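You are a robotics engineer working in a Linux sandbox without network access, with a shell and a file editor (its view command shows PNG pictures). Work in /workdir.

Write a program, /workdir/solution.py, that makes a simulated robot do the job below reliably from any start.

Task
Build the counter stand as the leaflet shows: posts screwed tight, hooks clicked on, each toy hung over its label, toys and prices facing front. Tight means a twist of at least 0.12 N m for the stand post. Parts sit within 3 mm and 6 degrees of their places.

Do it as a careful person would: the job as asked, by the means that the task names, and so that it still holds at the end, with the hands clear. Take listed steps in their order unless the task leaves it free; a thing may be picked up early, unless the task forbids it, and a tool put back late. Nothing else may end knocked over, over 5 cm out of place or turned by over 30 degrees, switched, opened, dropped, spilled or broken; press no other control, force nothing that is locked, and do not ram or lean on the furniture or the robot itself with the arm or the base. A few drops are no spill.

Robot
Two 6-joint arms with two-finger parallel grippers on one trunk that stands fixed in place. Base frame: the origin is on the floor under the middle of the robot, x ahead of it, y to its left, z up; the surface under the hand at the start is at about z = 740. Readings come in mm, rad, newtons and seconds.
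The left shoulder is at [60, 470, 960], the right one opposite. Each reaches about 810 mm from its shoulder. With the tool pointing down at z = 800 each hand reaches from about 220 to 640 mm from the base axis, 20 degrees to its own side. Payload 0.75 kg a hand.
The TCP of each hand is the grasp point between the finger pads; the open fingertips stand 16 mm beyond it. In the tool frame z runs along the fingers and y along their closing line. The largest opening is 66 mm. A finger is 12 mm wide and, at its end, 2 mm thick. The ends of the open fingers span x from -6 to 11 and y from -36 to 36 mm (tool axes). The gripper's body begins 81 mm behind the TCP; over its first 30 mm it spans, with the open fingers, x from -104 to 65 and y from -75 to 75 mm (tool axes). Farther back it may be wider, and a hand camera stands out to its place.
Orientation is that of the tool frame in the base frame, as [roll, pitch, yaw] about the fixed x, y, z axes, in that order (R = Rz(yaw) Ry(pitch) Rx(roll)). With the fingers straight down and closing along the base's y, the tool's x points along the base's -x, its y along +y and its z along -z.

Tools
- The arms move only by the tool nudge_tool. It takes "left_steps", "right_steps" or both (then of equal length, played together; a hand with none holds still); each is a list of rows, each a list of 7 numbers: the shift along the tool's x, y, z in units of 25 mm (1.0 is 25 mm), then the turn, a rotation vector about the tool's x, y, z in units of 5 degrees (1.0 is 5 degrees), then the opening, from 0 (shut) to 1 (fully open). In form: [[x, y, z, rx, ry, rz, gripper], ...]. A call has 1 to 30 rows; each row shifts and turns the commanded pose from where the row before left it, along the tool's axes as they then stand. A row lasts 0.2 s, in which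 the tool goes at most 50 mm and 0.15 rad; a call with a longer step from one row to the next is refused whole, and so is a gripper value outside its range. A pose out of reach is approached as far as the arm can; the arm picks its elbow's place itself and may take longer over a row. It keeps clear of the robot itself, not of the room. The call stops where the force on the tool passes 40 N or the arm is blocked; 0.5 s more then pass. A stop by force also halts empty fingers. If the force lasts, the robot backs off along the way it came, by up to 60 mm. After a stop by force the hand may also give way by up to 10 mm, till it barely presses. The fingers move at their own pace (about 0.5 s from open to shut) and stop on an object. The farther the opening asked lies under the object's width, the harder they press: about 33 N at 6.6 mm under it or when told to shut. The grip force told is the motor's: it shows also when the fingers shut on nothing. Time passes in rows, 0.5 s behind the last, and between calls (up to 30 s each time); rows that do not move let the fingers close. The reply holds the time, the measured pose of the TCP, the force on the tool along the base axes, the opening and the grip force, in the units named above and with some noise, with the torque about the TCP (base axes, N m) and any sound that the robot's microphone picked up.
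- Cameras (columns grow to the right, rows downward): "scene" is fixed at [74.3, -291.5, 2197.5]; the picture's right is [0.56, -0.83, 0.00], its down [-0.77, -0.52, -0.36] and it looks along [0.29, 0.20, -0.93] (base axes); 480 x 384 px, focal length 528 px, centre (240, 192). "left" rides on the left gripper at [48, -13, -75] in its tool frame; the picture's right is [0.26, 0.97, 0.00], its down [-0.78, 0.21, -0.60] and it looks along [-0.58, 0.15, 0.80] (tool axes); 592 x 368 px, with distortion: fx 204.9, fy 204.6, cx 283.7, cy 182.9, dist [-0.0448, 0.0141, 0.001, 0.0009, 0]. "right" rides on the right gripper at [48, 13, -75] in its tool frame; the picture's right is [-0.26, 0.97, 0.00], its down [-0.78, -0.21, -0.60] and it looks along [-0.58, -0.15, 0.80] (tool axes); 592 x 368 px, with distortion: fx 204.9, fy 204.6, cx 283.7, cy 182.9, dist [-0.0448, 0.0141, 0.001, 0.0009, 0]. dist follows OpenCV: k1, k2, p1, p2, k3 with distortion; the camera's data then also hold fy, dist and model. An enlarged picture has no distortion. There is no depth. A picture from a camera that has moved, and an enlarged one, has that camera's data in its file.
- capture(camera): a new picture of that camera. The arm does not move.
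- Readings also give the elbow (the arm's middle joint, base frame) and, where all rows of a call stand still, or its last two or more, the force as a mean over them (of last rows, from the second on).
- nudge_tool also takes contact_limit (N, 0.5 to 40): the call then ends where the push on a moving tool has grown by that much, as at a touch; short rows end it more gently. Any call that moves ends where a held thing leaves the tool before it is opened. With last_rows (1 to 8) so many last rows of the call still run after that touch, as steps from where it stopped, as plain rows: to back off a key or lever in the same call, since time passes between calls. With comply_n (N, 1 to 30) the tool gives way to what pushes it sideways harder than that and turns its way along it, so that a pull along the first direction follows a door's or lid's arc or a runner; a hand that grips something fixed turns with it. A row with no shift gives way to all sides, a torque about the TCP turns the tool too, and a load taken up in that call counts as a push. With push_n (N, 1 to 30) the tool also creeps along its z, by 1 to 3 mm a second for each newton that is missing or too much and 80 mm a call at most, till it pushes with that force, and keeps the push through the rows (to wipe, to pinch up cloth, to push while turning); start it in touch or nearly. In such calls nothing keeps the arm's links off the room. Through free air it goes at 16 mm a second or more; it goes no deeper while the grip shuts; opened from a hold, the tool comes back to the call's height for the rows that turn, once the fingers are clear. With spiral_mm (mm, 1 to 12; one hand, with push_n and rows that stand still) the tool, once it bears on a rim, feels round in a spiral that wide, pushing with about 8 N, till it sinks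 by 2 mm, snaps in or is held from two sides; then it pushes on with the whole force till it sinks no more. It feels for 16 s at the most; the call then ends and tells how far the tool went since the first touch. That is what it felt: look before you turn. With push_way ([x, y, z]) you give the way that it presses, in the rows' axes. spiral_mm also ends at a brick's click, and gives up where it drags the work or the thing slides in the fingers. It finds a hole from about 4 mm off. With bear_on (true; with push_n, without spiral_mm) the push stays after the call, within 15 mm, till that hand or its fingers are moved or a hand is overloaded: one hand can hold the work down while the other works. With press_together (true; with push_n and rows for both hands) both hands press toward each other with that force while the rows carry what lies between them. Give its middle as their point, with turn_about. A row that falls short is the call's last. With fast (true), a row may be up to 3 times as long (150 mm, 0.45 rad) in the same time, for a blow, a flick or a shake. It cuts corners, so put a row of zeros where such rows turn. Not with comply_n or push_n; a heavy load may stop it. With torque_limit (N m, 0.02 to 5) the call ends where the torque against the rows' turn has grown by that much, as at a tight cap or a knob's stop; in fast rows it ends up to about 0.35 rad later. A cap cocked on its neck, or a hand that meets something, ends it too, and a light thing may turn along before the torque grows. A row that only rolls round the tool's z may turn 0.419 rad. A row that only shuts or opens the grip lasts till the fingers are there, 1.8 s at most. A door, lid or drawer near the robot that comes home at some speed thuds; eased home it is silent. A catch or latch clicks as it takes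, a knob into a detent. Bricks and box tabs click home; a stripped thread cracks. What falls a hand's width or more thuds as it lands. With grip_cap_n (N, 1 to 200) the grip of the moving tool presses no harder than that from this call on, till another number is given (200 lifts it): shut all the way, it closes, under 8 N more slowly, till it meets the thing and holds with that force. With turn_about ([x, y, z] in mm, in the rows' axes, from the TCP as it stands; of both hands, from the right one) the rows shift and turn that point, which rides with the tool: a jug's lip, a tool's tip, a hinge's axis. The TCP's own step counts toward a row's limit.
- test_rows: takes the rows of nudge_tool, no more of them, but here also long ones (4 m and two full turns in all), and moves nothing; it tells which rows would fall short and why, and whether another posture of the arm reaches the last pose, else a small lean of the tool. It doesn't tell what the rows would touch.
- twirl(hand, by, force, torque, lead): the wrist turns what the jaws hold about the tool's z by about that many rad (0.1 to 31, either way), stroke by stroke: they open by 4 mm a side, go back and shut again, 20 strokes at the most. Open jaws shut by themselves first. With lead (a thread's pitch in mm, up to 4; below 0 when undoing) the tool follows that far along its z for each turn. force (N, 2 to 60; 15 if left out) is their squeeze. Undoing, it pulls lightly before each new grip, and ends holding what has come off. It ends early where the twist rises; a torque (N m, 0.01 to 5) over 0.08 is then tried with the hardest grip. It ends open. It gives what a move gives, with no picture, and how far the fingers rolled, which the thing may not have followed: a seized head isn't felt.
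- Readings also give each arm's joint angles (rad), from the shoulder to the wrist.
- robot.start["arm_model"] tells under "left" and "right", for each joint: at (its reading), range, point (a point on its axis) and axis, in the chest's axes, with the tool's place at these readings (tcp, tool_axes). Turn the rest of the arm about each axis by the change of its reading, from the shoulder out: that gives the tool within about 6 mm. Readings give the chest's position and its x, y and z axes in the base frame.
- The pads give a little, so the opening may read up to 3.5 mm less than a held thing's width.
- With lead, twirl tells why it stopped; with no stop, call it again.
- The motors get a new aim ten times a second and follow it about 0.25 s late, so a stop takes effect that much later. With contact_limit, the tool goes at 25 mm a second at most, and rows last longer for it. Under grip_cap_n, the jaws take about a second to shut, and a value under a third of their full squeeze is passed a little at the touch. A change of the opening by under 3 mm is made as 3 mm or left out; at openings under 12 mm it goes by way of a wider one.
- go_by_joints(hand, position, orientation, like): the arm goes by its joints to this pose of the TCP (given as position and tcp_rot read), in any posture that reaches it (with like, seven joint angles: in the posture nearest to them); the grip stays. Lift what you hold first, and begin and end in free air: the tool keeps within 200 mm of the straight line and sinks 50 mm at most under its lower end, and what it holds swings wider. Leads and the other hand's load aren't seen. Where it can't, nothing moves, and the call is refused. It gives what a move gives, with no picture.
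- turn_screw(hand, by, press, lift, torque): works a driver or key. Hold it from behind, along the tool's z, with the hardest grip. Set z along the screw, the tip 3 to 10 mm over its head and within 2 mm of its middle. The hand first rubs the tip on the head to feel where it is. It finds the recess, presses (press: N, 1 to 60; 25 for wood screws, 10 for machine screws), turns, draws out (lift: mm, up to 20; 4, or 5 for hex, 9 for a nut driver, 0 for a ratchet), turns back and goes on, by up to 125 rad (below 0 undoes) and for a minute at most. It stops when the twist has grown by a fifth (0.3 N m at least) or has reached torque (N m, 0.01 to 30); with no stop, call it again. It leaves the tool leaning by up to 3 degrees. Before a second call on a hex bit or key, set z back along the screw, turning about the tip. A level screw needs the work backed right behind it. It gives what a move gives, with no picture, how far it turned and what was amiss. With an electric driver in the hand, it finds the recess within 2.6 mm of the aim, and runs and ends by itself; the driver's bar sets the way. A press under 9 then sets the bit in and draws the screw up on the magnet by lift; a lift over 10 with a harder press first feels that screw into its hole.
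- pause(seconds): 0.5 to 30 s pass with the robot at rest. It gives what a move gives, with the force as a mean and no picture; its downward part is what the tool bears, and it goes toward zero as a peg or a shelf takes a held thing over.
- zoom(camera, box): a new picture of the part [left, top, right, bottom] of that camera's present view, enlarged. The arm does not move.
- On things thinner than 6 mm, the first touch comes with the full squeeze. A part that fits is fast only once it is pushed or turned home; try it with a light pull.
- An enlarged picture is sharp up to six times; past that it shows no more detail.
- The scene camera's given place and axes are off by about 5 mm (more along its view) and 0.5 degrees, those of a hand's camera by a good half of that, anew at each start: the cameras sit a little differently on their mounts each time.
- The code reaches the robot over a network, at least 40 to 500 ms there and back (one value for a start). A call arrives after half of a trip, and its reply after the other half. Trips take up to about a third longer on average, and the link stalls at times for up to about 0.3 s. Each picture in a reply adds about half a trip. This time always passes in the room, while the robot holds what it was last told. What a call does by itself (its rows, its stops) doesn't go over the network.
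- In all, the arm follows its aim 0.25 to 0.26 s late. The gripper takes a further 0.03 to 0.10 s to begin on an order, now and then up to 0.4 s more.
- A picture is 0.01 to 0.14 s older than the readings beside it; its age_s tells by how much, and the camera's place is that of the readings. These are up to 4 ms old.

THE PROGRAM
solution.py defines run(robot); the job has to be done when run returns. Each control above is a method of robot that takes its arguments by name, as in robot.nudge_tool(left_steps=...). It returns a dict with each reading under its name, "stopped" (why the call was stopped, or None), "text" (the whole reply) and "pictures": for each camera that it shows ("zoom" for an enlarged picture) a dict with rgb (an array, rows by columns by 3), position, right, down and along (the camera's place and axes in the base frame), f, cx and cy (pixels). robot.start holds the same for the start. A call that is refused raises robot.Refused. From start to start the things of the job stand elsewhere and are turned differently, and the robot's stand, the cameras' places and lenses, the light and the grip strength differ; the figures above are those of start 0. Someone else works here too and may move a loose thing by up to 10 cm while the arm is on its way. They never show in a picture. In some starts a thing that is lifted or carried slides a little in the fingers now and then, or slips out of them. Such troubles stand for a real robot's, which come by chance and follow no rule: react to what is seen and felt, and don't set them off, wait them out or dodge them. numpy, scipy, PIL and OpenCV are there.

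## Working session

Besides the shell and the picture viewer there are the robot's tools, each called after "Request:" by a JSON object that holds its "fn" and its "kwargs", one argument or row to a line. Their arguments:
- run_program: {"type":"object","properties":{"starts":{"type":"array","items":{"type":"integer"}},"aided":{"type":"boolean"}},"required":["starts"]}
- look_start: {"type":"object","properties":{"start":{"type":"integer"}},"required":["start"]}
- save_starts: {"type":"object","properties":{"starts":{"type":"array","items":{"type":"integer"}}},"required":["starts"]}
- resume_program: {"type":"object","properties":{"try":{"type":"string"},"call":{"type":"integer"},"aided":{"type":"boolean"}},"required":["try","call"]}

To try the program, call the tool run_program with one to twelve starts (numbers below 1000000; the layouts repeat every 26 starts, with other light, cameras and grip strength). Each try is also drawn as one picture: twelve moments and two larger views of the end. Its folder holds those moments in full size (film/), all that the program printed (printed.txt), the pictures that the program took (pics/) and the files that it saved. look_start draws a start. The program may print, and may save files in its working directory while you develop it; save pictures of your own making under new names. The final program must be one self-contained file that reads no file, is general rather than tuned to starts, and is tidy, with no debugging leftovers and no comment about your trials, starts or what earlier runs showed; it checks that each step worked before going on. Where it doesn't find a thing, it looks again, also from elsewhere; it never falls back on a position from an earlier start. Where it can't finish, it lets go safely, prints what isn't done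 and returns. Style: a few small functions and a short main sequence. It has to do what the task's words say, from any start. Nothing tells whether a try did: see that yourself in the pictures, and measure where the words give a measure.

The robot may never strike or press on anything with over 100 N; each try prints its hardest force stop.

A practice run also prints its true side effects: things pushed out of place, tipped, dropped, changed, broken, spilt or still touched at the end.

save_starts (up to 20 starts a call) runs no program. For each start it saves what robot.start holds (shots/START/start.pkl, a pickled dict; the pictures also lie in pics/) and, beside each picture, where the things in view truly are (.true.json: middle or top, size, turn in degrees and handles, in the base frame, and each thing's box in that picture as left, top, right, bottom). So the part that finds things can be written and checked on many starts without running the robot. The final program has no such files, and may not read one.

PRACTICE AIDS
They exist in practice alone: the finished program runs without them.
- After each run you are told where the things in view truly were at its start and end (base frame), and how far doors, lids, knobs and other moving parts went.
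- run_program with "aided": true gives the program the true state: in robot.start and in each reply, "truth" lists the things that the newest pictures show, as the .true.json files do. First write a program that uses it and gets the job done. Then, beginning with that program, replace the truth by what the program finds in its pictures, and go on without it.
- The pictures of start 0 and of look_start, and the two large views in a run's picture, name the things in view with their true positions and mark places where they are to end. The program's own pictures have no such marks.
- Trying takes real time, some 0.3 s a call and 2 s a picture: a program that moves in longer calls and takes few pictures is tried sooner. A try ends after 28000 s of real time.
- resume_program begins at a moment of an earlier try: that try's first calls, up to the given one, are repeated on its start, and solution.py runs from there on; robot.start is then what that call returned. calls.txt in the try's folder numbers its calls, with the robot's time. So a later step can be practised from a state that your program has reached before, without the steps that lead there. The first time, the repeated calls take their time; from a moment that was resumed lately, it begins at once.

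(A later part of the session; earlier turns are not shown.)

```bash
cd /workdir && cat src/30_belief* src/40_vision* src/45_print*
```

```text
# ----------------------------------------------------------------------------------------- where things are believed

class Belief:
    """One Kalman filter over the small errors of all frames."""

    def __init__(self):
        self.frames, self.cov = [], np.zeros((0, 0))

    def update(self, jacobian, weight, pull):
        """Takes in a measurement of `jacobian @ errors`, given as an information matrix and vector."""
        shared = self.cov @ jacobian.T
        gain = shared @ inv(np.eye(6) + weight @ jacobian @ shared)
        self.cov -= gain @ weight @ shared.T
        self.cov = (self.cov + self.cov.T) / 2
        for frame, step in zip(self.frames, screw((gain @ pull).reshape(-1, 6))):
            frame.local = frame.local @ step


class Frame:
    """A pose that hangs on a parent frame (None: the room) by an uncertain transform and a known joint."""

    def __init__(self, belief, parent, local, cov):
        self.belief, self.parent, self.local, self.joint = belief, parent, local, np.eye(4)
        self.rows = slice(len(belief.cov), len(belief.cov) + 6)
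        belief.frames.append(self)
        belief.cov = np.pad(belief.cov, (0, 6))
        self.loosen(cov)

    @property
    def pose(self):
        return (self.parent.pose @ self.local if self.parent else self.local) @ self.joint

    def jacobian(self):
        result = self.parent.jacobian() if self.parent else np.zeros((6, len(self.belief.cov)))
        result[:, self.rows] = adjoint(self.pose @ self.joint.T)
        return result

    def seen_from(self, other):
        """The pose in the other frame, its covariance in its own axes, and its Jacobian by all errors."""
        own = self.pose
        jacobian = adjoint(inv(own)) @ (self.jacobian() - (other.jacobian() if other else 0))
        return inv(other.pose) @ own if other else own, jacobian @ self.belief.cov @ jacobian.T, jacobian

    def loosen(self, cov, axes=None):
        """Adds uncertainty, given in the frame's own axes or in those of a pose in the room."""
        change = np.eye(6) if axes is None else adjoint(inv(self.pose) @ axes)
        self.belief.cov[self.rows, self.rows] += change @ cov @ change.T

    def fade(self, kept):
        self.belief.cov[self.rows] *= kept
        self.belief.cov[:, self.rows] *= kept

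    def put(self, parent, local, cov, axes=None):
        """Forgets all about this frame and starts anew."""
        self.parent, self.local = parent, local
        self.fade(0)
        self.loosen(cov, axes)

    def relabel(self, turn):
        """Turns the frame's own axes."""
        change, cov, self.local = adjoint(inv(turn)), self.belief.cov, self.local @ turn
        cov[self.rows] = change @ cov[self.rows]
        cov[:, self.rows] = cov[:, self.rows] @ change.T

    def hang_on(self, parent):
        """Makes the frame move with another one from now on."""
        self.local, cov, jacobian = self.seen_from(parent)
        self.parent, shared = parent, jacobian @ self.belief.cov
        shared[:, self.rows] = cov
        self.belief.cov[self.rows], self.belief.cov[:, self.rows] = shared, shared.T


class Body(Frame):
    """A thing on the table. It counts as an obstacle only while it is `known` where it is."""
    spread, propped, looks, home = 12.0, 0.0, np.zeros((4, 1)), np.eye(4)

    def __init__(self, belief, name, shape):
        super().__init__(belief, None, np.eye(4), scatter(0, 0))
        self.name, self.shape, self.known = name, shape, False

    @property
    def middle(self):
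        return apply(self.pose, self.shape.middle)

    def read_print(self, picture, placed, screens):
        """Takes in what is printed on the body, where that matters."""

    def raise_onto_table(self):
        """Raises the body if it seems to be sunk into the table, and returns by how much."""
        sunk = max(TABLE - apply(self.pose, np.vstack(self.shape.ends))[:, 2].min(), 0)
        self.local = pose(sunk * Z) @ self.local
        self.loosen(scatter(sunk * Z, 0), np.eye(4))
        return sunk

    def doubt(self, placed, eye):
        """Covariance, in its own axes, of a pose at which the body was glimpsed resting on the table."""
        middle, slant = apply(placed, self.shape.middle), self.propped / self.shape.radius / DEG
        cov = scatter((self.spread, self.spread, 0.1), (slant + 0.03, slant + 0.03, 4 / self.shape.radius / DEG))
        cov[:3, :3] += np.outer(unit(eye - middle), unit(eye - middle)) * self.propped ** 2
        change = adjoint(inv(placed) @ pose(middle))
        return change @ cov @ change.T
# ------------------------------------------------------------------------------------- fitting outlines to pictures

DIRECTIONS = 8
LIGHT = ((np.arange(256) / 255) ** 2.2).astype("f4")


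def camera_pose(data):
    left, _, right = np.linalg.svd(np.array([data["right"], data["down"], data["along"]]).T)
    return np.r_[np.c_[left @ right, data["position"]], [[0, 0, 0, 1]]]


def edge_maps(rgb):
    """For each of some directions, how surely (0 to 255) an edge runs that way near each pixel."""
    tone = cv2.GaussianBlur(np.sqrt(rgb.astype("f4") + 10) * 20, (0, 0), 0.9)
    dx, dy = cv2.Sobel(tone, -1, 1, 0, scale=1 / 8), cv2.Sobel(tone, -1, 0, 1, scale=1 / 8)
    xx, xy, yy = (cv2.transform(product, np.ones((1, 3))) for product in (dx * dx, dx * dy, dy * dy))
    sure, maps = 255 * (xx + yy) / (xx + yy + 9), []
    for angle in np.arange(DIRECTIONS, dtype="f4") * np.pi / DIRECTIONS:
        share = (xx * np.sin(angle) ** 2 - xy * np.sin(2 * angle) + yy * np.cos(angle) ** 2) / (xx + yy + 1e-3)
        response = (sure * np.square(np.square(share))).astype("u1")
        maps.append(cv2.GaussianBlur(cv2.dilate(response, np.ones((3, 3), "u1")), (0, 0), 1))
    return np.array(maps)


def windows_on(maps, reach):
    """For each pixel of the edge maps, and for some beyond their border, the square that reaches so far round it."""
    side = 2 * reach + 1
    return sliding_window_view(np.pad(maps, [(0, 0), (side, side), (side, side)], "edge"), (side, side), axis=(1, 2))


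@dataclass
class Fit:
    """A pose in the camera, the share of the outline that shows there, and the pose's information matrix."""
    pose: np.ndarray
    share: float
    weight: np.ndarray
    surprise: float
    merit: float


class Picture:
    """An enlarged picture, which is free of distortion."""

    def __init__(self, data):
        self.rgb, self.focal, self.centre = data["rgb"], data["f"], np.array([data["cx"], data["cy"]]) - 0.5
        self.size = np.array(self.rgb.shape[1::-1])
        self.light, self.maps = cv2.GaussianBlur(LIGHT[self.rgb], (0, 0), 0.6), {}

    def project(self, points):
        return points[..., :2] / points[..., 2:].clip(1) * self.focal + self.centre

    def holds(self, points):
        pixels = self.project(points)
        return (points[:, 2] > 35) & (pixels > 3).all(1) & (pixels < self.size - 4).all(1)

    def light_at(self, pixels):
        return cv2.remap(self.light, pixels.astype("f4"), None, cv2.INTER_CUBIC, borderMode=cv2.BORDER_REPLICATE)

    def flow(self, placed, points):
        """How the pixels of a body's points move with a twist of the body."""
        seen = apply(placed, points)
        shift = (placed[:2, :3] - (seen[:, :2] / seen[:, 2:])[..., None] * placed[2, :3]) / seen[:, 2:, None]
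        return self.focal * np.concatenate([shift, np.cross(points[:, None], shift)], -1)

    def outline(self, shape, placed, screens, count):
        """At most `count` points of a shape's outline that lie in the picture and behind none of the screens."""
        points, ways = shape.outline(inv(placed)[:3, 3], 4 * count)
        kept = np.flatnonzero(self.holds(apply(placed, points)))
        kept = kept[::1 + len(kept) // (2 * count)]
        kept = kept[~hidden(apply(placed, points[kept]), np.zeros(3), screens)]
        kept = kept[np.linspace(0, len(kept) - 1, min(count, len(kept))).astype(int)]
        return points[kept], ways[kept]

    def nearest_edges(self, pixels, normals, reach):
        """How far along each normal the likeliest edge lies, and how sure (0 to 1) it is."""
        offsets = np.arange(-reach - 1, reach + 1.1, 0.5)
        lanes = [self.light_at((pixels + side * normals[:, ::-1] * [1, -1])[:, None]
                               + normals[:, None] * offsets[:, None]) for side in (-1.5, 0, 1.5)]
        light = sum(lanes) / 3
        slope = norm(light[:, 2:] - light[:, :-2], axis=2)
        before, peak, after = slope[:, :-2], slope[:, 1:-1], slope[:, 2:]
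        across = peak - norm(lanes[2] - lanes[0], axis=2)[:, 2:-2] / 3
        contrast = across.clip(0) * 116 / (light[:, 2:-2].mean(2).clip(0) + 0.003) ** 0.545
        sure = ((peak > before) & (peak >= after) & (contrast > 2.5)) * contrast / (contrast + 12)
        best = np.arange(len(pixels)), (sure * np.exp(-(offsets[2:-2] / reach) ** 2)).argmax(1)
        exact = offsets[2:-2] + ((before - after) / np.minimum(before + after - 2 * peak, -1e-6)).clip(-1, 1) / 4
        return exact[best], sure[best]

    def edges(self, scale):
        if scale not in self.maps:
            small = cv2.resize(self.rgb, None, fx=1 / scale, fy=1 / scale, interpolation=cv2.INTER_AREA)
            self.maps[scale] = edge_maps(small)
        return self.maps[scale]

    def directions(self, placed, points, ways):
        x, y = (self.project(apply(placed, points + ways)) - self.project(apply(placed, points))).T
        return np.rint(np.arctan2(y, x) * DIRECTIONS / np.pi).astype(int) % DIRECTIONS

    def slide(self, windows, scale, placed, *probes):
        """The best (score, pose) that comes of sliding a body about; each probe is some of its points and their maps."""
        scores, reach, placed = 1.0, windows.shape[-1] // 2, placed.copy()
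        for points, maps in probes:
            cells = ((self.project(apply(placed, points)) + 0.5) // scale).astype(int) + reach + 1
            columns, rows = cells.clip(0, np.subtract(windows.shape[2:0:-1], 1)).T
            scores *= windows[maps, rows, columns].sum(0, dtype="u2") / np.float32(255 * len(points) + 1)
        _, score, _, spot = cv2.minMaxLoc(scores)
        placed[:2, 3] += (np.array(spot) - reach) * scale * apply(placed, probes[0][0])[:, 2].mean() / self.focal
        return score, placed

    def search(self, shape, placed, cov, screens, count):
        """Tries poses round the given one, each at all shifts near by. Returns (score, pose) of the best few."""
        points, ways = self.outline(shape, placed, screens, 100)
        if len(points) < 15:
            return []
        flow = self.flow(placed, points)
        warp = flow - flow.mean(0)
        wander = 2 * np.sqrt(np.linalg.eigvalsh(flow.mean(0) @ cov @ flow.mean(0).T)[-1]) + 3
        scale = int(np.clip(max(np.sqrt((warp @ cov * warp).sum() / len(warp)) / 3, wander / 16) + 0.5, 1, 6))
        windows = windows_on(self.edges(scale), min(int(wander / scale) + 1, 24))
        draws = RANDOM.multivariate_normal(np.zeros(6), cov, count, check_valid="ignore")
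        tried = placed @ screw(draws * np.linspace(0, 2, count)[:, None] ** 0.5)
        results = [self.slide(windows, scale, trial, (points, self.directions(trial, points, ways))) for trial in tried]
        return self.distinct(results, points, 2 * scale)

    def distinct(self, results, points, apart):
        """The best three of some (score, pose) whose points lie so many pixels apart."""
        results = sorted(results, key=lambda result: -result[0])
        pixels, kept = [self.project(apply(placed, points)) for _, placed in results], []
        for k, (score, _) in enumerate(results):
            if len(kept) < 3 and score > 0.85 * results[0][0] and all(
                    norm(pixels[k] - pixels[other], axis=1).mean() > apart for other in kept):
                kept.append(k)
        return [results[k] for k in kept]

    def refine(self, shape, placed, expected, cov, screens):
        """Pulls an outline that lies nearly right onto the picture's edges."""
        points, ways = self.outline(shape, placed, screens, 220)
        if len(points) < 25:
            return Fit(placed, 0, 0 * cov, 0, -1)
        stiffness, scale = inv(cov), self.focal / apply(placed, points)[:, 2].mean()
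        blur = np.hypot(0.4, 0.15 * scale)
        for reach in (5, 4, 3, 2, 2):
            pixels = self.project(apply(placed, points))
            normals = unit(self.project(apply(placed, points + 0.1 * ways)) - pixels)[:, ::-1] * [1, -1]
            offsets, sure = self.nearest_edges(pixels, normals, reach)
            flow = np.einsum("ij,ijk->ik", normals, self.flow(placed, points))
            error, left = twist_of(inv(expected) @ placed), offsets
            for _ in range(4):
                trust = sure / (1 + (left / max(reach / 3, blur)) ** 2) * 30 / len(points) / blur ** 2
                weight = flow.T * trust @ flow
                step = np.linalg.solve(weight + stiffness, flow.T @ (trust * offsets) - stiffness @ error)
                left = offsets - flow @ step
            placed = placed @ screw(step)
        error = twist_of(inv(expected) @ placed)
        share = np.mean(np.minimum(3 * sure, 1) / (1 + (left / (2 * blur)) ** 4))
        gaps, surprise = norm(np.diff(pixels, axis=0), axis=1), error @ stiffness @ error
        length = gaps.clip(0, 3 * np.median(gaps)).sum() / (6 * shape.radius * scale)
        return Fit(placed, share, weight, surprise, (share - 0.25) * length - 0.012 * surprise)

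    def fit(self, shape, expected, cov, screens):
        """The likeliest pose of a shape, given where it is expected in the camera and how surely."""
        found, corners = [(0, expected)], box(*zip(shape.low, shape.high))
        flow = self.flow(expected, corners[apply(expected, corners)[:, 2] > 35])
        warp = flow - flow.sum(0) / max(len(flow), 1)
        rounds = 1 + np.digitize((warp @ cov * warp).sum() / 8, [4 ** 2, 14 ** 2, 50 ** 2])
        for k in range(rounds):
            found = self.distinct([result for _, placed in found for result in
                                   self.search(shape, placed, cov / 8 ** k, screens, 30 if k else 30 * rounds)],
                                  corners, 3)
        fits = [self.refine(shape, placed, expected, cov, screens) for _, placed in found + [(0, expected)]]
        return max(fits, key=lambda fit: fit.merit)


def hidden(points, eye, screens, grown=0.8):
    """Which points lie behind one of the screens (shape, pose) for the eye."""
    result = np.zeros(len(points), bool)
    rays = unit(points - eye)
    for shape, placed in screens:
        middle = apply(placed, shape.middle) - eye
        near = ~result & (middle @ middle - (rays @ middle).clip(0) ** 2 < (shape.radius + grown) ** 2)
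        if near.any():
            back = inv(placed)
            result[near] = shape.hides(apply(back, points[near]), apply(back, eye), grown)
    return result
# ------------------------------------------------------------------------------------------- reading what is printed

TOYS = [("MONKEY", 25, 27), ("BOUNCY BALLS", 27.5, 107), ("SPIN TOPS", 26.5, 58), ("LITTLE FISH", 26.5, 170)]


def ink_of(shape, *lines):
    """The ink on a shape's broad face, at 2 pixels a mm. Each line is (words, left, right, top, bottom)."""
    face = np.zeros((2 * (shape.high - shape.low))[::-2].round().astype(int), "f4")
    for words, *bounds in lines:
        ink = cv2.putText(np.zeros((90, 700), "u1"), words, (10, 65), cv2.FONT_HERSHEY_SIMPLEX, 2, 255, 7)
        x, y, width, height = cv2.boundingRect(ink)
        left, right, top, bottom = np.rint(np.multiply(bounds, [2, 2, -2, -2]) + 2 * shape.high[[0, 0, 2, 2]]).astype(int)
        face[top:bottom, left:right] = cv2.resize(ink[y:y + height, x:x + width], (right - left, bottom - top),
                                                  interpolation=cv2.INTER_AREA)
    return cv2.GaussianBlur(face, (0, 0), 1.2)


def face_in(picture, shape, placed, screens):
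    """A straight view of the broad face that a shape turns to the camera, and a mask of what shows of it."""
    xs, zs = (np.arange(shape.high[k] - 0.25, shape.low[k], -0.5) for k in (0, 2))
    side = np.sign(inv(placed)[1, 3])
    points = apply(placed, box(zs, [side * shape.high[1]], side * xs)[:, ::-1])
    shows = (picture.holds(points) & ~hidden(points, np.zeros(3), screens, 2)).reshape(len(zs), -1)
    pixels = picture.project(points).astype("f4").reshape(len(zs), -1, 2)
    return cv2.remap(picture.rgb, pixels, None, cv2.INTER_CUBIC), np.pad(shows[6:-6, 6:-6], 6)


def agreement(rgb, shows, ink):
    """How well (-1 to 1) the fine dark strokes on a face agree with the ink that is expected there."""
    grey = rgb[..., 1].astype("f4") + 5
    dark = cv2.GaussianBlur(1 - grey / cv2.morphologyEx(grey, cv2.MORPH_CLOSE, np.ones((11, 11))), (0, 0), 1)
    return unit(dark[shows] - dark[shows].mean()) @ unit(ink[shows] - ink[shows].mean()) if shows.sum() > 150 else 0


CARD_INKS = [ink_of(CARD, (title, -26.5, 26.5, 33.5, bottom), ("I" * 24, -15.5, 17, -16.5, -31), ("3+", -29, -20.5, -38.5, -47.5))
             for title, bottom, _ in TOYS]
FRONT_INK = cv2.blur(ink_of(CARD, ("###", -21, 21, 35, 21), ("I" * 20, -24, 24, -46, -53)), (9, 5))
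PRICE_INK = ink_of(PRICE, ("9", -17.5, -8.5, 16.5, 6.5), ("90", -7, 2, 12.5, 7))


def read_card(rgb, shows, front):
    """How much a face looks like each toy's card: the front by its colour, the back by its title and bar code."""
    hue, saturation, _ = cv2.cvtColor(rgb, cv2.COLOR_RGB2HSV)[shows].T.astype(int)
    rows, coloured = np.arange(len(rgb))[:, None], saturation > 85
    if front:
        shares = np.array([np.mean(coloured & (abs(hue - toy[2]) < 8)) for toy in TOYS])
        return np.sqrt(shares) * (0.4 + agreement(rgb, shows, FRONT_INK))
    title, bar_code = shows & (rows > 46) & (rows < 57), shows & (rows > 130)
    scores = np.array([agreement(rgb, title, ink) + agreement(rgb, bar_code, ink) for ink in CARD_INKS])
    return scores / 2 - coloured.mean()


def read_price(rgb, shows, front):
    """How much a face looks like a price holder's printed front, or like its blank back."""
    printed = agreement(rgb, shows, PRICE_INK)
    return np.array([printed if front else 0.7 - max(printed, 0.35)])
```

```bash
cd /workdir && cat src/50_arm*
```

```text
# ------------------------------------------------------------------------------------------------------- the arms

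AXES = [2, 1, 1, 2, 1, 2]
LINKS = pose([(0, 0, 0), (0, 0, 0), (59.55, 0, 300), (0, 0, 300), (0, 0, 0), (0, 0, 0), (0, 0, 199.7)])
SPINS = np.pad(np.cross(np.eye(3), np.eye(3)[AXES, None]), [(0, 0), (0, 1), (0, 1)])
LOWEST, HIGHEST = np.array([-2.4, -1.5, 0.55, -3.0, 0.22, -3.0]), np.array([2.4, 1.2, 2.85, 3.0, 2.15, 3.0])
SWAY = np.array([600, 600, 450, 200, 250, 150])
STIFFNESS = np.array([43, 265, 227, 78, 37, 10.4]) * 1000
WEIGHTS = [(1, 7.8, (20, 0, 200)), (2, 4.9, (0, 0, 100)), (3, 3.9, (0, 0, -50)), (5, 6.9, (-9, 0, 91))]
SHOULDERS = box([60], (470, -470), [960])
CAMERA_PLACES = {"left": (48.2, -13.0, -74.8), "right": (48.05, 12.55, -75.4)}
WOBBLE = scatter(0.45, 0.08)
WIDEST = 66.0


def bends(joints):
    joints = joints[..., None, None]
    return np.eye(4) + np.sin(joints) * SPINS + (1 - np.cos(joints)) * (SPINS @ SPINS)


def chain(links, joints):
    """The poses of the six links and of the tool."""
    turns, poses = bends(joints), [np.eye(4)]
    for k in range(6):
        poses.append(poses[-1] @ links[k] @ turns[..., k, :, :])
    return poses[1:] + [poses[-1] @ links[6]]


def joints_for(tool):
    """Joint angles of an ideal arm, elbow up and wrist bent forward, for a tool pose given from its shoulder."""
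    x, y, z = np.moveaxis(tool[..., :3, 3] - LINKS[6, 2, 3] * tool[..., :3, 2], -1, 0)
    upper, fore, crook = norm(LINKS[2, :3, 3]), LINKS[3, 2, 3], np.arctan2(LINKS[2, 0, 3], LINKS[2, 2, 3])
    elbow = np.arccos(np.clip((x * x + y * y + z * z - upper ** 2 - fore ** 2) / (2 * upper * fore), -1, 1))
    lean = np.arctan2(np.hypot(x, y), z) - np.arctan2(fore * np.sin(elbow), upper + fore * np.cos(elbow))
    joints = np.stack([np.arctan2(y, x), lean - crook, elbow + crook, 0 * x, 0 * x, 0 * x], -1)
    rest = chain(LINKS, joints)[2][..., :3, :3].swapaxes(-1, -2) @ tool[..., :3, :3]
    joints[..., 3] = np.arctan2(rest[..., 1, 2], rest[..., 0, 2])
    joints[..., 4] = np.arccos(rest[..., 2, 2].clip(-1, 1))
    joints[..., 5] = np.arctan2(rest[..., 2, 1], -rest[..., 2, 0])
    return joints


def levers(links, point):
    """The joints' torques for a unit force at a point and for a unit torque."""
    axes = np.stack([link[..., :3, axis] for link, axis in zip(links, AXES)], -2)
    return np.cross(axes, point[..., None, :] - np.stack([link[..., :3, 3] for link in links[:6]], -2)), axes


def leeway(joints):
    """How far, in rad, the joints are from their ends, and the wrist from coming over the shoulder."""
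    lean, elbow = joints[..., 1], joints[..., 2]
    ahead = 0.2 * np.cos(lean) + np.sin(lean) + np.sin(lean + elbow) - 0.27
    return np.minimum(np.minimum(joints - LOWEST, HIGHEST - joints).min(-1), ahead)


def finger_balls():
    depths, *sides = np.array([(-z, *xs, *ys) for z, xs, ys in FINGER_SECTIONS]).T
    balls, z = [], 14.0
    while z > -75:
        left, right, inner, outer = (np.interp(-z, depths, side) for side in sides)
        r = (outer - inner) / 2
        balls += [(x, inner + r, z, r)
                  for x in np.linspace(left + 0.7 * r, right - 0.7 * r, 2 + int((right - left) / (2 * r + 3)))]
        z -= r + 2
    return np.vstack([balls, np.multiply(balls, [1, -1, 1, 1])])


FINGER_BALLS = finger_balls()
PALM_BALLS = np.array([*((x, y, -92, 19) for x in (-18, 8) for y in range(-63, 64, 21)),
                       *((x, y, z, 20) for x, z in [(51, -85), (45, -105), (-90, -106), (-90, -122), (-60, -108)]
                         for y in both(13)), *((-8, 0, z, 40) for z in (-125, -160, -200))], float)


def hand_balls(width):
    fingers = FINGER_BALLS + np.sign(FINGER_BALLS) * [0, 0.5, 0, 0] * np.asarray(width)[..., None, None]
    return np.concatenate([fingers, 0 * fingers[..., :1, :] + PALM_BALLS], -2)


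def hand_shapes(tool, width):
    return [(PALM, tool)] + [(finger, tool @ pose(y * Y)) for finger, y in zip(FINGERS, both(width / 2))]


def moved(transform, balls):
    centres = apply(transform, balls[..., :3])
    return np.concatenate([centres, 0 * centres[..., :1] + balls[..., 3:]], -1)


def clearance(balls, obstacles, enough=30.0):
    """For each set of balls, its least distance from the obstacles (shape, pose), but no more than `enough`."""
    flat = balls.reshape(-1, 4)
    gaps, columns = np.full(len(flat), enough), flat.T.copy()
    reach = columns[3] + enough
    for shape, placed in obstacles:
        axes = placed[:3, :3]
        middle, half = axes @ shape.middle + placed[:3, 3], abs(axes) @ (shape.high - shape.middle)
        near = np.flatnonzero(abs(columns[2] - middle[2]) < reach + half[2])
        for k in (1, 0):
            near = near[abs(columns[k, near] - middle[k]) < reach[near] + half[k]]
        if len(near):
            found = shape.distance((flat[near, :3] - placed[:3, 3]) @ axes) - flat[near, 3]
            gaps[near] = np.minimum(gaps[near], found)
    return gaps.reshape(balls.shape[:-1]).min(-1)


def straighten(path, clear_part):
    """Cuts those corners of a path that can be cut."""
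    for _ in range(2):
        rest, path = np.vstack([np.linspace(a, b, 4)[:-1] for a, b in itertools.pairwise(path)]), [path[-1]]
        while len(rest):
            first = next((k for k, joints in enumerate(rest[:-1]) if clear_part(path[-1], joints) == 1), len(rest) - 1)
            path, rest = [*path, rest[first]], rest[:first]


class Camera(Frame):
    def __init__(self, belief, name, data, arm=None):
        self.name, self.arm, self.told = name, arm, camera_pose(data)
        self.focal, self.centre = data["f"], np.array([data["cx"], data["cy"]])
        self.size = np.array(data["rgb"].shape[1::-1])
        if arm:
            self.told = pose(CAMERA_PLACES[name], turn_of(inv(arm.tool.pose) @ self.told))
        super().__init__(belief, arm and arm.tool, self.told, scatter(2.5, 0.3) if arm else scatter((5, 5, 10), 0.5))

    def covers(self, point):
        x, y, z = apply(inv(self.pose), point)
        return (np.abs([x, y]) * self.focal < 0.65 * self.size * z).all()


class Arm:
    """An arm whose true geometry is learnt from pictures, and whose sag and stiction are learnt as it moves."""

    def __init__(self, world, side):
        self.world, self.side, self.sign = world, side, 1 if side == "left" else -1
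        self.shoulder = pose(SHOULDERS[int(side == "right")])
        self.links = [Frame(world.belief, None, self.shoulder, scatter(7, (0.4, 0.4, 1)))]
        for link, axis, offset in zip(LINKS[1:], AXES[1:], (0.7, 0.7, 3, 3, 3)):
            cov = scatter(1, 0.2 + offset * np.eye(3)[axis])
            self.links.append(Frame(world.belief, self.links[-1], link, cov))
        self.tool = Frame(world.belief, self.links[-1], LINKS[6], WOBBLE)
        self.tips = Body(world.belief, "fingertips", FINGERTIPS)
        self.tips.put(self.tool, np.eye(4), scatter(0.1, 0.2))
        self.read(world.robot.start)
        self.camera = Camera(world.belief, side, world.robot.start["pictures"][side], self)
        self.aim, self.astray, self.goal = self.reading, True, self.joints
        self.opening, self.held = WIDEST, None
        self.give = np.array([[0, -1.5, -1, 0, 0, 0], [0, -2.4, -2.7, -13, -7, 0], [4.5, 11, 6.7, 2, 2, 5]]).T / 1000
        self.give_cov = np.eye(3) * (abs(self.give[:, None]) / 4 + [0.002, 0, 0]) ** 2

    def read(self, reply):
        turn = Rotation.from_euler("xyz", reply[self.side + "_tcp_rot"]).as_rotvec()
        self.reading, self.width = pose(reply[self.side + "_position"], turn), reply[self.side + "_width"]
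        self.moment, self.squeeze = reply[self.side + "_moment"], reply[self.side + "_gripper_force"]
        self.force = np.array(reply[self.side + "_wrist_force"])
        self.bend_to(self.reading)

    def bend_to(self, reading):
        self.joints = joints_for(inv(self.shoulder) @ reading)
        for link, bend in zip(self.links, bends(self.joints)):
            link.joint = bend

    @property
    def other(self):
        return next(arm for arm in self.world.arms if arm is not self)

    def poses(self, joints):
        return chain([frame.local for frame in (*self.links, self.tool)], joints)

    def solve(self, tool):
        """Joint angles for true tool poses; those out of reach come out with no leeway."""
        back = inv(self.links[0].local)
        joints = ideal = joints_for(back @ tool)
        for _ in range(3):
            joints = (joints + ideal - joints_for(back @ self.poses(joints)[6]) + np.pi) % (2 * np.pi) - np.pi
        return np.where(leeway(ideal)[..., None] > -0.12, joints, ideal)

    def shapes(self, joints=None, width=None):
        links = self.poses(self.joints if joints is None else joints)
        hand = hand_shapes(links[6], self.width if width is None else width)
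        return [(UPPER_ARM, links[1]), (FOREARM, links[3])] + hand

    def obstacles(self):
        return self.world.obstacles(self.held) + self.other.shapes()

    def room(self, joints, obstacles, width=None, load=None):
        """How far the arm, and the balls of a load in its tool, stay from the obstacles and from the arm itself."""
        links = self.poses(joints)
        hand = moved(links[6], hand_balls(self.width if width is None else width))
        if load is not None:
            hand = np.concatenate([moved(links[6], load), hand], -2)
        fore = moved(links[3], np.array([(0, 0, z, 40) for z in range(-300, 0, 50)]))
        inside = (hand[..., :-3, :3] - links[3][..., None, :3, 3]) @ links[3][..., :3, :3] - FOREARM.middle
        own = (abs(inside) - FOREARM.high + FOREARM.middle).max(-1) - hand[..., :-3, 3] + 20
        return np.minimum(clearance(np.concatenate([hand, fore], -2), obstacles), own.min(-1))

    def effort(self, steps, obstacles, widths, least=0.8):
        """How awkward it is for the tool to pass through these poses in turn; infinite where it cannot."""
        joints = self.solve(np.array(steps))
        ease, swing = leeway(joints).min(0), abs(np.diff(joints, axis=0)).max((0, -1))
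        able, gaps = (ease > 0) & (swing < 0.9), np.zeros(ease.shape)
        if able.any():
            gaps[able] = self.room(joints[:, able], obstacles, np.broadcast_to(widths, able.shape)[able]).min(0)
        costs = 3 * np.exp(-ease.clip(0) / 0.2) + swing + 4 * np.exp((least - gaps.clip(least)) / 3)
        return np.where(able & (gaps > least), costs, np.inf)

    def load(self):
        return moved(self.held.local, self.held.kind.balls) if self.held else None

    def give_terms(self, joints, ways):
        links = chain(LINKS, joints)
        gravity = sum(-weight * levers(links, apply(links[k], point))[0][..., 2] * (np.arange(6) <= k)
                      for k, weight, point in WEIGHTS) / 1000
        return np.stack(np.broadcast_arrays(1.0, gravity, ways), -1)

    def command(self, joints, ways=0.0):
        """What the motors have to be told for joints that move these ways to get to these angles."""
        return joints + (self.give * self.give_terms(joints, ways)).sum(-1)

    def aim_for(self, commands):
        return self.shoulder @ chain(LINKS, commands)[6]

    def play(self, commands):
        aims = [self.aim]
        for aim in self.aim_for(commands):
            aims.extend(line(aims[-1], aim, 49)[1:])
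        steps = inv(aims[:-1]) @ np.array(aims[1:])
        rows = np.c_[steps[:, :3, 3] / 25, turn_of(steps) / (5 * DEG), np.full(len(steps), self.opening / WIDEST)]
        for some in np.array_split(rows, 1 + (len(rows) - 1) // 30):
            self.send(some.tolist())
        self.aim = aims[-1]

    def send(self, rows):
        reply = self.world.call("nudge_tool", **{self.side + "_steps": rows})
        if reply["stopped"] or "out of reach" in reply["text"]:
            self.halt(reply["stopped"] or f"the {self.side} arm fell short")

    def halt(self, reason):
        self.aim, self.astray, self.goal = self.reading, True, self.joints
        raise Mishap(reason)

    def grip(self, opening):
        self.opening = float(np.clip(opening, 0, WIDEST))
        self.send([[0.0] * 6 + [self.opening / WIDEST]])

    def open_to(self, opening):
        if abs(opening - self.opening) > 1:
            self.grip(opening)

    def follow(self, path, pace=40.0, free=True, push=0.0):
        """Goes along a path of joint angles at `pace` mm a row. `push` is added to the motors' aims on the way."""
        path = np.vstack([np.linspace(a, b, 16) for a, b in itertools.pairwise(path)])
        tools = chain(LINKS, path)[6]
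        steps = twist_of(inv(tools[:-1]) @ tools[1:])
        lengths = np.max([norm(steps[:, :3], axis=1), 330 * norm(steps[:, 3:], axis=1),
                          200 * abs(np.diff(path, axis=0)).max(1)], 0) + 1e-6
        gone = np.cumsum(lengths) - lengths / 2
        rows = np.r_[0, np.cumsum(lengths / np.minimum(pace, 10 + np.minimum(gone, gone[-1] - gone)))]
        times = np.linspace(0, rows[-1], 2 + int(rows[-1]))
        joints = np.array([np.interp(times, rows, column) for column in path.T]).T
        ways = np.tanh(np.diff(joints, axis=0) / 0.0003)
        commands = self.command(np.vstack([joints, joints[[-1] * 3]]), np.vstack([ways[0], ways, ways[[-1, -1]], 0 * ways[0]]))
        commands[1:-1] += push
        self.play(commands)
        if abs(self.joints - joints[-1])[:3].max() > 0.15:
            self.halt(f"the {self.side} arm is not where it was sent")
        self.goal = joints[-1]
        self.arrive(norm(joints[-1] - joints[0]), ways[-1], free)

    def arrive(self, distance, ways, free):
        """Forgets what held only for the last posture, and learns from where the joints came to rest."""
        kept = np.exp(-distance / 0.8)
        self.tool.local = LINKS[6] @ screw(kept * twist_of(inv(LINKS[6]) @ self.tool.local))
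        self.tool.fade(kept)
        self.tool.loosen((1 - kept ** 2) * WOBBLE)
        self.give_cov[:, 0, 0] += (1 - kept ** 2) * 0.0015 ** 2 + 0.0004 ** 2
        if free and norm(self.force) < 9:
            terms = self.give_terms(self.goal, ways)
            shared = (self.give_cov @ terms[..., None])[..., 0]
            gain = shared * (abs(ways) > 0.8)[:, None] / ((shared * terms).sum(1) + 0.0025 ** 2)[:, None]
            self.give += gain * (self.goal - self.joints).clip(-0.02, 0.02)[:, None]
            self.give_cov -= gain[..., None] * shared[:, None]

    def glide(self, tool, pace=12.0, free=True):
        """Moves the tool along a straight line."""
        path = self.solve(line(self.tool.pose, tool, 10))
        if leeway(path).min() < -0.03 or abs(np.diff(path, axis=0)).max() > 0.5:
            raise NoWay(f"the {self.side} arm cannot follow a straight line here")
        self.follow(path, pace, free)

    def press(self, force, point, wiggle):
        """Pushes for a moment with a force (N) at a point, circling by so many mm round the line of the push."""
        links = self.poses(self.goal)
        circle = self.solve(pose(wiggle * apply(facing(0 * Z, force, (1, 2, 3)), compass(6))) @ links[6])
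        self.follow(np.vstack([self.goal, circle, self.goal]), 2, False, levers(links, point)[0] @ force / STIFFNESS)

    def settle(self, tool, point=(0, 0, 0), within=1.2):
        """Brings the tool, in free air, to a pose near by, until the given point of it is there."""
        for _ in range(5):
            miss = inv(tool) @ self.tool.pose
            if norm(apply(miss, point) - point, axis=-1).max() < within and norm(turn_of(miss)) < within / 120:
                return
            self.glide(tool)
            within *= 1.1
        if norm((self.tool.pose - tool)[:3, 3]) > 9:
            raise Mishap(f"the {self.side} hand is held up")

    def detour(self, joints, spread):
        """A random posture near the given one, mostly with the hand higher up and drawn back."""
        if RANDOM.random() < spread / 3:
            return (joints + RANDOM.normal((0, -0.2, 0, 0, 0, 0), 170 / SWAY)).clip(LOWEST + 0.05, HIGHEST - 0.05)
        tool = self.poses(joints)[6] @ pose(RANDOM.uniform(-50, 0) * Z, RANDOM.normal(0, 0.2 * spread, 3))
        return self.solve(pose(RANDOM.normal((-20, 0, 70 - 30 * spread), 10 + 70 * spread)) @ tool)

    def route(self, goal):
        """A clear path of joint angles to the goal. Trees of paths grow from both ends till they meet."""
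        ends, load, groups = np.array([self.joints, goal]), self.load(), {}
        for obstacle in self.obstacles():
            groups.setdefault(self.room(ends, [obstacle], load=load).min() < 0, []).append(obstacle)
        tools, end_gaps = self.poses(ends)[6], np.array([self.room(ends, group, load=load) for group in groups.values()])

        def clear_part(start, end):
            joints = np.linspace(start, end, int(norm((end - start) * SWAY) / 18) + 3)[1:]
            away = norm(self.poses(joints)[6][:, None, :3, 3] - tools[:, :3, 3], axis=2)
            clear = leeway(joints) > min(leeway(ends).min(), 0) - 0.05
            for group, gaps in zip(groups.values(), end_gaps):
                needed = np.minimum(np.minimum(gaps - 1, 0.7 * gaps) + 0.2 * (away - 30).clip(0), 25).min(1)
                clear &= self.room(joints, group, load=load) > np.minimum(needed, caution * needed)
            return 1 if clear.all() else 0.8 * clear.argmin() / len(clear)

        trees = [ends[:1]], [ends[1:]]
        for k in range(700 if end_gaps[:, 1].min() > -3 else 0):
            near, far, caution = trees[k % 2], trees[1 - k % 2], np.interp(k, (100, 600), (1, 0.4))
            target = self.detour(near[RANDOM.integers(len(near))][-1], min(k / 30, 1)) if k else ends[0]
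            if k and leeway(target) < 0:
                continue
            for tree in (near, far):
                path = tree[norm(([path[-1] for path in tree] - target) * SWAY, axis=1).argmin()]
                part = clear_part(path[-1], target)
                target = path[-1] + part * (target - path[-1])
                tree.append(np.vstack([path, target]))
            if part == 1:
                return straighten(np.vstack([trees[0][-1][:-1], trees[1][-1][::-1]]), clear_part)
        raise NoWay(f"no clear way for the {self.side} arm")

    def park(self):
        goal = self.solve(facing((40, 250 * self.sign, 1120), -Z, self.sign * X))
        if abs(goal - self.joints).max() > 0.1:
            self.travel(goal)

    def duck(self, eye, spots):
        """If the arm hides many of the spots from the eye, takes it to a place over the trunk where it hides few."""
        if hidden(spots, eye, self.shapes()).mean() > 0.05:
            postures = RANDOM.uniform(LOWEST + 0.05, HIGHEST - 0.05, (3000, 6)) * [1, 1, 1, 0, 1, 0]
            x, y = self.poses(postures)[6][:, :2, 3].T
            postures = postures[(abs(x) < 200) & (abs(y) < 600) & (leeway(postures) > 0.04)]
            self.travel(min([self.joints, *postures[self.room(postures, self.obstacles()) > 29]],
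                            key=lambda joints: hidden(spots, eye, self.shapes(joints)).sum()))

    def travel(self, goal):
        """Goes through free air to the given joint angles."""
        if self.astray:
            command = self.command(self.joints)
            self.aim, self.astray = self.aim_for(command), False
            like = np.insert(command * np.where(np.equal(AXES, 2), -self.sign, 1), 2, 0)
            self.world.call("go_by_joints", hand=self.side, position=self.aim[:3, 3].tolist(), like=like.tolist(),
                            orientation=Rotation.from_matrix(self.aim[:3, :3]).as_euler("xyz").tolist())
        self.follow(self.route(goal))
```

```bash
cd /workdir && cat src/60_world* src/65_survey*
```

```text
# ------------------------------------------------------------------------------------------------------- the world

class World:
    """The robot and all that is known about the table."""

    def __init__(self, robot):
        self.robot, self.belief, self.heard = robot, Belief(), ""
        self.base, self.parts, self.bodies, self.brinks, self.wanted = None, [], [], [], set()
        self.arms = [Arm(self, side) for side in ("left", "right")]
        self.scene = Camera(self.belief, "scene", robot.start["pictures"]["scene"])

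    def call(self, control, **arguments):
        try:
            reply = getattr(self.robot, control)(**arguments)
        except self.robot.Refused as refusal:
            raise Mishap(str(refusal)) from refusal
        if "left_position" in reply:
            self.heard += reply["text"]
            for arm in self.arms:
                arm.read(reply)
        return reply

    @property
    def stand(self):
        """The base and the parts that sit on it."""
        return [self.base, *(part for part in self.parts if part.parent is part.host)]

    @property
    def loose_parts(self):
        return [part for part in self.parts if part.known and not part.parent]

    def things(self, *without):
        return [(body.shape, body.pose) for body in self.bodies if body.known and body not in without]

    def stand_to_be(self, base, before=None):
        """The shapes and poses of the stand on a base, when it is finished or as it is before some part is added."""
        parts = [part for part in self.parts if not before or part.step <= before.step and part is not before]
        return [(body.shape, base @ body.home) for body in (self.base, *parts)]

    def obstacles(self, *without):
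        heights = [body.shape.high[2] - body.shape.low[2] for body in self.wanted if not body.known]
        return FURNITURE + self.things(*without) + [(UNEXPLORED, pose(height * Z)) for height in sorted(heights)[-1:]]

    def screens(self, camera, *without):
        arms = [part for arm in self.arms for part in arm.shapes() if arm is not camera.arm or part[0] is not PALM]
        return [(shape, np.eye(4)) for shape in TRUNK] + self.things(*without) + arms

    def snap(self, camera, centre, radius):
        """An enlarged picture of what lies within `radius` of `centre`."""
        seen = apply(inv(camera.pose), centre)
        depth = max(seen[2], 10)
        share = np.clip(radius * camera.focal * norm(seen) / depth ** 2 / camera.size[1], 1 / 12, 1 / 2)
        half = camera.size * share
        return self.zoom(camera, np.clip(seen[:2] / depth * camera.focal + camera.centre, half, camera.size - half), half)

    def zoom(self, camera, pixel, half):
        data = self.call("zoom", camera=camera.name, box=np.r_[pixel - half, pixel + half].tolist())["pictures"]["zoom"]
        if camera.arm:
            camera.arm.bend_to(camera_pose(data) @ inv(camera.told))
        return Picture(data)

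    def match(self, camera, picture, body):
        """Fits a body to a fresh picture. Returns the fit, what may hide the body, and the news for the filter."""
        expected, cov, jacobian = body.seen_from(camera)
        about, back = adjoint(pose(body.shape.middle)), inv(camera.pose)
        cov = 1.5 * cov + about @ scatter(0.7, 0.25) @ about.T
        screens = [(KNUCKLES, body.pose)] if body.shape is FINGERTIPS else self.screens(camera, body)
        screens = [(shape, back @ placed) for shape, placed in screens]
        fit = picture.fit(body.shape, expected, cov, screens)
        return fit, screens, (jacobian, fit.weight, (fit.weight + inv(cov)) @ twist_of(inv(expected) @ fit.pose))

    def measure(self, camera, picture, body, least=0.5):
        """Takes in a body's pose and returns how much of its outline shows; 0 if it is not where it should be."""
        fit, screens, news = self.match(camera, picture, body)
        if fit.share < least or fit.surprise > 30:
            return 0
        self.belief.update(*news)
        body.read_print(picture, fit.pose, screens)
        return fit.share

    def choose(self, camera, picture, body, guesses):
        """Puts a body at that one of some guesses (the arguments of its `put`) which fits a fresh picture best."""
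        def merit(guess):
            body.put(*guess)
            return self.match(camera, picture, body)[0].merit

        body.put(*(max(guesses, key=merit) if len(guesses) > 1 else guesses[0]))

    def look(self, camera, centre, radius, *bodies):
        picture = self.snap(camera, centre, radius)
        return [self.measure(camera, picture, body) for body in bodies]

    def glimpse(self, body):
        """Whether any camera, from where it is, sees the body where it should be."""
        cameras = [camera for camera in (self.scene, *(arm.camera for arm in self.arms)) if camera.covers(body.middle)]
        return any(self.measure(camera, self.snap(camera, body.middle, body.shape.radius + 20), body, 0.58)
                   for camera in cameras)

    def holder(self, part):
        return next((arm for arm in self.arms if arm.held is part), None)

    def free_arm(self, place):
        """The empty arm that is nearest to a place."""
        return min(self.arms, key=lambda arm: (arm.held is not None, norm(arm.shoulder[:3, 3] - place)))

    def lookouts(self, arm, spots, wanted, distance, kept_free):
        """Yields joint angles at which an arm's camera sees the spots, from about that direction and distance."""
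        centre, count = spots.mean(0), 2000
        ways = unit(unit(wanted) + RANDOM.normal(0, 1, (count, 3)) * RANDOM.random((count, 1)))
        distances = distance * np.exp(RANDOM.normal(0.15, 0.35, count))
        eyes, aside = centre + ways * distances[:, None], RANDOM.normal(-0.38 * X, (0.06, 0.13, 0), (count, 3))
        cameras = facing(eyes, -ways, RANDOM.normal(0, 1, (count, 3))) @ pose(turn=aside)
        joints = arm.solve(cameras @ inv(arm.camera.local))
        costs = 3 * norm(ways - unit(wanted), axis=1) + 2 * abs(np.log(distances / distance))
        order = np.argsort(costs + 0.4 * norm(joints - arm.joints, axis=1))
        order, obstacles = order[leeway(joints[order]) > 0.05], arm.obstacles()
        screens = [part for part in obstacles if part[0].distance(apply(inv(part[1]), spots)).min() > 7]
        for some in map(np.array, itertools.batched(order, 20)):
            for k in some[arm.room(joints[some], [*obstacles, *kept_free], WIDEST) > 28]:
                if hidden(spots, eyes[k], screens).mean() < 0.25:
                    yield joints[k]

    def view(self, arm, spots, wanted, distance, kept_free=()):
        for joints in itertools.islice(self.lookouts(arm, np.atleast_2d(spots), wanted, distance, kept_free), 3):
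            with contextlib.suppress(NoWay):
                arm.travel(joints)
                return arm.open_to(WIDEST)
        raise NoWay(f"the {arm.side} camera finds no place to look from")
# -------------------------------------------------------------------------------------------- searching the table

WORKPLACE = (200, -580), (830, 700)


def tiles(low, high, side):
    """The middles of tiles, at most so wide, that cover a stretch of the table."""
    return box(*(np.linspace(a, b, 1 + 2 * int(np.ceil((b - a) / side)))[1::2] for a, b in zip(low, high)), [TABLE])


class PlanView(Picture):
    """A stretch of the table as a camera would see it looking straight down, stitched at 1 mm a pixel."""

    def __init__(self, world, camera, low, high):
        self.pose, self.stretch = facing(camera.pose[:3, 3], -Z, -X), (low, high)
        low, high = np.subtract(low, (50, 130)), np.add(high, 130)
        size = (high - low)[::-1].astype(int)
        on_table = np.array([[0, -1, high[0]], [-1, 0, high[1]], [0, 0, TABLE], [0, 0, 1]])
        total = np.zeros((*size[::-1], 4), "f4")
        for spot in filter(camera.covers, tiles(low, high, 320)):
            picture = world.snap(camera, spot, 230)
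            weight = np.outer(*(np.hanning(count) for count in picture.size[::-1]))[..., None] ** 2
            lens = np.r_[np.c_[np.eye(2) * picture.focal, picture.centre], [Z]]
            total += cv2.warpPerspective(np.dstack([picture.rgb * weight, weight]).astype("f4"),
                                         lens @ inv(camera.pose)[:3] @ on_table, size,
                                         flags=cv2.WARP_INVERSE_MAP | cv2.INTER_LINEAR)
        x, y, z = np.r_[high, TABLE] - self.pose[:3, 3]
        super().__init__({"rgb": (total[..., :3] / (total[..., 3:] + 1e-20)).astype("u1"), "f": -z, "cx": y + 0.5,
                          "cy": x + 0.5})
        self.taken = self.covered(world.screens(camera, *world.bodies)) | (total[..., 3] == 0)
        outline = high - self.find_table()[:, 0, ::-1]
        self.brinks = [(BRINK, facing((-a * c, -b * c, 0), Z, (a, b, 0))) for a, b, c in ConvexHull(outline).equations]
        for thing in world.things():
            self.explain(*thing)

    def find_table(self):
        """Takes the commonest colour for the table's. Returns the table's outline, beyond which nothing counts."""
        colour = np.log(cv2.GaussianBlur(self.rgb.astype("f4"), (0, 0), 0.8) + 8)
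        shade = colour.mean(2)
        chroma = colour - shade[..., None]
        sample = RANDOM.choice(chroma[~self.taken], 1000)
        alike = norm(sample[:, None] - sample, axis=2) < 0.05
        self.tint = 1.41 * norm(chroma - sample[alike[alike.sum(1).argmax()]].mean(0), axis=2)
        table = (self.tint < 0.09) & ~self.taken
        table = cv2.erode((table & (shade > np.median(shade[table]) - 0.45)).astype("u1"), np.ones((7, 7)))
        outline = cv2.convexHull(cv2.findNonZero(table))
        self.taken |= cv2.fillConvexPoly(table, outline, 1) == 0
        return outline

    def covered(self, screens):
        """Which pixels the screens (shape, pose in the room) take up."""
        pixels = np.dstack(np.meshgrid(*((np.arange(n // 4) + 0.5) * n / (n // 4) - 0.5 for n in self.size)))
        points = apply(self.pose, np.insert(np.vstack(pixels) - self.centre, 2, self.focal, 1))
        mask = hidden(points, self.pose[:3, 3], screens, 4).reshape(pixels.shape[:2])
        return cv2.resize(mask.astype("f4"), self.size) > 0.4

    def likeness(self, shape):
        return (0.5 + np.minimum(self.tint - shape.tint[0], shape.tint[1] - self.tint) / 0.08).clip(0, 1)

    def explain(self, shape, placed):
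        """Marks the pixels of a known thing, but not pale things that lie on a rack."""
        covered = self.covered([(shape, placed)])
        inner = cv2.erode(covered.astype("u1"), np.ones((17, 17))) * (shape in RACKS)
        self.taken |= covered & (self.tint > np.where(inner, WARM[0], PALE[0]))

    def evidence(self, shape, scale):
        """The edge maps, followed by a map of what may be the shape and one of what may be something else."""
        inside = 255 * self.likeness(shape)
        layers = np.dstack([inside, 255 - inside, 0 * inside]).astype("u1")
        layers[self.taken] = 110, 230, 255
        layers = cv2.resize(layers, None, fx=1 / scale, fy=1 / scale, interpolation=cv2.INTER_AREA)
        inside, outside, _ = cv2.split(cv2.dilate(layers, np.ones((3, 3))))
        return np.r_[np.where(layers[..., 2] > 200, self.edges(scale) // 2 + 60, self.edges(scale)), [inside, outside]]

    def rate(self, windows, scale, shape, placed):
        """(score, pose) by the edges on a shape's outline and the colours on both sides of it."""
        eye = inv(placed)[:3, 3]
        points, ways = shape.outline(eye, 130 if scale > 1 else 250)
        beside = points + unit(np.cross(ways, points - eye)) * np.resize([-6, 1.4, 6, -1.4], (len(points), 1))
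        on = shape.hides(2 * beside - eye, eye, 0)
        score, placed = self.slide(windows, scale, placed, (points, self.directions(placed, points, ways)),
                                   (beside[on], -2), (beside[~on], -1))
        return score * min(0.45 + 2 * on.mean(), 1), placed

    def proposals(self, shape):
        """(score, pose in the view) of the shape in each way that it can rest, at its best place in each tile."""
        scale, results = int(np.clip(shape.radius / 40, 2, 6)), []
        maps = self.evidence(shape, scale)
        for rest in shape.rests:
            corners = apply(rest, np.vstack(shape.ends))
            side = np.clip(7 * scale * (self.focal / corners[:, 2].max() - 1), 50, 220)
            circle = 2 * np.pi / (len(shape.turns) if rest[2, 2] > 0.99 else 1)
            yaws = np.arange(0, circle, 2.5 * scale / norm(corners[:, :2], axis=1).max())
            windows = windows_on(maps, int(side / 2 / scale) + 2)
            results += [self.rate(windows, scale, shape, placed) for placed in
                        np.vstack(inv(self.pose) @ pose(tiles(*self.stretch, side), yaws[:, None, None] * Z) @ rest)]
        return sorted(results, key=lambda result: -result[0])

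    def candidates(self, body, things, least):
        """Yields, for one place after another, the poses in which a body like this one may lie there."""
        shape, eye, back = body.shape, self.pose[:3, 3], inv(self.pose)
        left = [(1, back @ placed @ slot) for rack, placed in things for slot in STOWED.get((rack, shape), ())]
        left += self.proposals(shape)
        screens = [(CARD, back @ pose(6 * Z) @ placed) for thing, placed in things if thing is CARD]
        for _ in range(20):
            if not left or left[0][0] < least:
                return
            places = self.project(apply(np.array([placed for _, placed in left]), shape.middle))
            near, best, poses = norm(places - places[0], axis=1) < shape.radius / 2.5, left[0][0], []
            for score, placed in itertools.compress(left, near):
                if score > 0.8 * best and len(poses) < 6 and all(shape.mismatch(placed, other) > 0.4 for other in poses):
                    poses.append(placed)
            stowed = best == 1
            left = left[1:] if stowed else list(itertools.compress(left, ~near))
            for _ in range(0 if stowed else 2):
                poses = [self.fit(shape, placed, body.doubt(self.pose @ placed, eye), screens).pose for placed in poses]
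            windows = windows_on(self.evidence(shape, 1), 5 if stowed else 1)
            scores = [self.rate(windows, 1, shape, placed)[0] for placed in poses]
            note('CAND', body.name, round(best, 2), np.round(scores, 2), apply(self.pose @ poses[0], shape.middle).round())  # DEV
            if max(scores) > (0.25 if stowed else least):
                yield [self.pose @ poses[k] for k in np.argsort(scores)[::-1]]


def confirm(world, body, poses, eye):
    """Looks closely, from two sides, whether a body lies in one of these poses."""
    shape, centre = body.shape, apply(poses[0], body.shape.middle)
    arm = world.free_arm(centre)
    arm.other.park()
    body.looks, placed, shares = Body.looks, poses[0], []
    homeward, across = unit((arm.shoulder[:3, 3] - centre) * [1, 1, 0]), -arm.sign * Y
    while np.count_nonzero(shares) < 2:
        normal = placed[:3, np.argmin(shape.high - shape.low)]
        across = -across if abs(normal[2]) > 0.8 else -np.sign(normal @ across) * unit(normal * [1, 1, 0])
        spots = (centre + apply(placed, box(*zip(shape.low, shape.high)))) / 2
        world.view(arm, spots, 0.4 * homeward + 1.4 * across + 2 * Z + normal[2] * normal, 150 + shape.radius)
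        picture = world.snap(arm.camera, centre, shape.radius + 30)
        if not shares:
            world.choose(arm.camera, picture, body, [(None, guess, body.doubt(guess, eye)) for guess in poses])
            placed = body.pose
        shares.append(world.measure(arm.camera, picture, body, 0.55 if shape is PRICE else 0.5))
        if shares.count(0) > len(shares) / 2:
            return False
    printed = body.looks.max() > {CARD: 0, PRICE: 0.55 if sum(shares) < 1.65 else 0}.get(shape, -1)
    twin = any(other.known and other.shape is shape and norm(other.middle - body.middle) < 8 for other in world.bodies)
    return printed and not twin and body.raise_onto_table() < 11


def clear_view(world):
    """Takes the arms out of the scene camera's view of the table."""
    for arm in world.arms:
        arm.park()
    for arm in world.arms:
        with contextlib.suppress(NoWay):
            arm.duck(world.scene.pose[:3, 3], tiles(*WORKPLACE, 50))


def plan_views(world, near):
    """Yields views of the table: the scene camera's, and then those of the hands, beginning near a place."""
    clear_view(world)
    view = PlanView(world, world.scene, *WORKPLACE)
    world.brinks = view.brinks
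    yield view
    for spot in sorted(tiles(*WORKPLACE, 330), key=lambda spot: norm(spot - near)):
        arm = world.free_arm(spot)
        arm.other.park()
        with contextlib.suppress(NoWay):
            world.view(arm, spot, (-0.3, 0, 1), 430)
            yield PlanView(world, arm.camera, spot[:2] - 190, spot[:2] + 190)


def spot_in(world, view, bodies, least):
    """Looks in a plan view for some bodies of the same shape."""
    for poses in view.candidates(bodies[0], world.things(), least):
        with contextlib.suppress(NoWay):
            bodies[0].known = confirm(world, bodies[0], poses, view.pose[:3, 3])
        note('CONFIRM', bodies[0].name, bodies[0].known, bodies[0].middle)  # DEV
        if bodies[0].known:
            view.explain(bodies[0].shape, bodies.pop(0).pose)
        if not bodies:
            return


def find(world, bodies):
    """Searches the table for the bodies. Till they are found, the hands keep higher than they may stand."""
    for body in bodies:
        body.known = False
    world.wanted.update(bodies)
    try:
        for view in plan_views(world, bodies[0].middle):
            keep_plan(world, view)  # DEV
            for least, shape in itertools.product((0.53, 0.34), dict.fromkeys(body.shape for body in bodies)):
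                if missing := [body for body in bodies if body.shape is shape and not body.known]:
                    spot_in(world, view, missing, least - 0.15 if shape in (LEAFLET, BAR, *RACKS) else least)
            if all(body.known for body in bodies):
                return True
        return False
    finally:
        world.wanted -= set(bodies)


def locate(world, body):
    """Makes sure where a body is that may have moved."""
    body.loosen(scatter((3, 3, 0), (0, 0, 1)), pose(body.middle))
    if not (body.known and world.glimpse(body) or find(world, [body])):
        raise Mishap(f"the {body.name} is nowhere to be seen")


def calibrate(world, distance, ways):
    """Lets each hand look at the base from these directions, and at its own fingertips."""
    base = world.base
    for arm in world.arms:
        arm.other.park()
        for way in ways:
            with contextlib.suppress(NoWay):
                world.view(arm, apply(base.pose, box(both(100), both(40), [30])), np.multiply(way, [1, arm.sign, 1]), distance)
                world.look(arm.camera, base.middle, 70 + 0.4 * distance, base)
        world.measure(arm.camera, world.snap(arm.camera, arm.tool.pose[:3, 3], 45), arm.tips, 0.4)
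    clear_view(world)
    world.look(world.scene, base.middle, 220, base)
```

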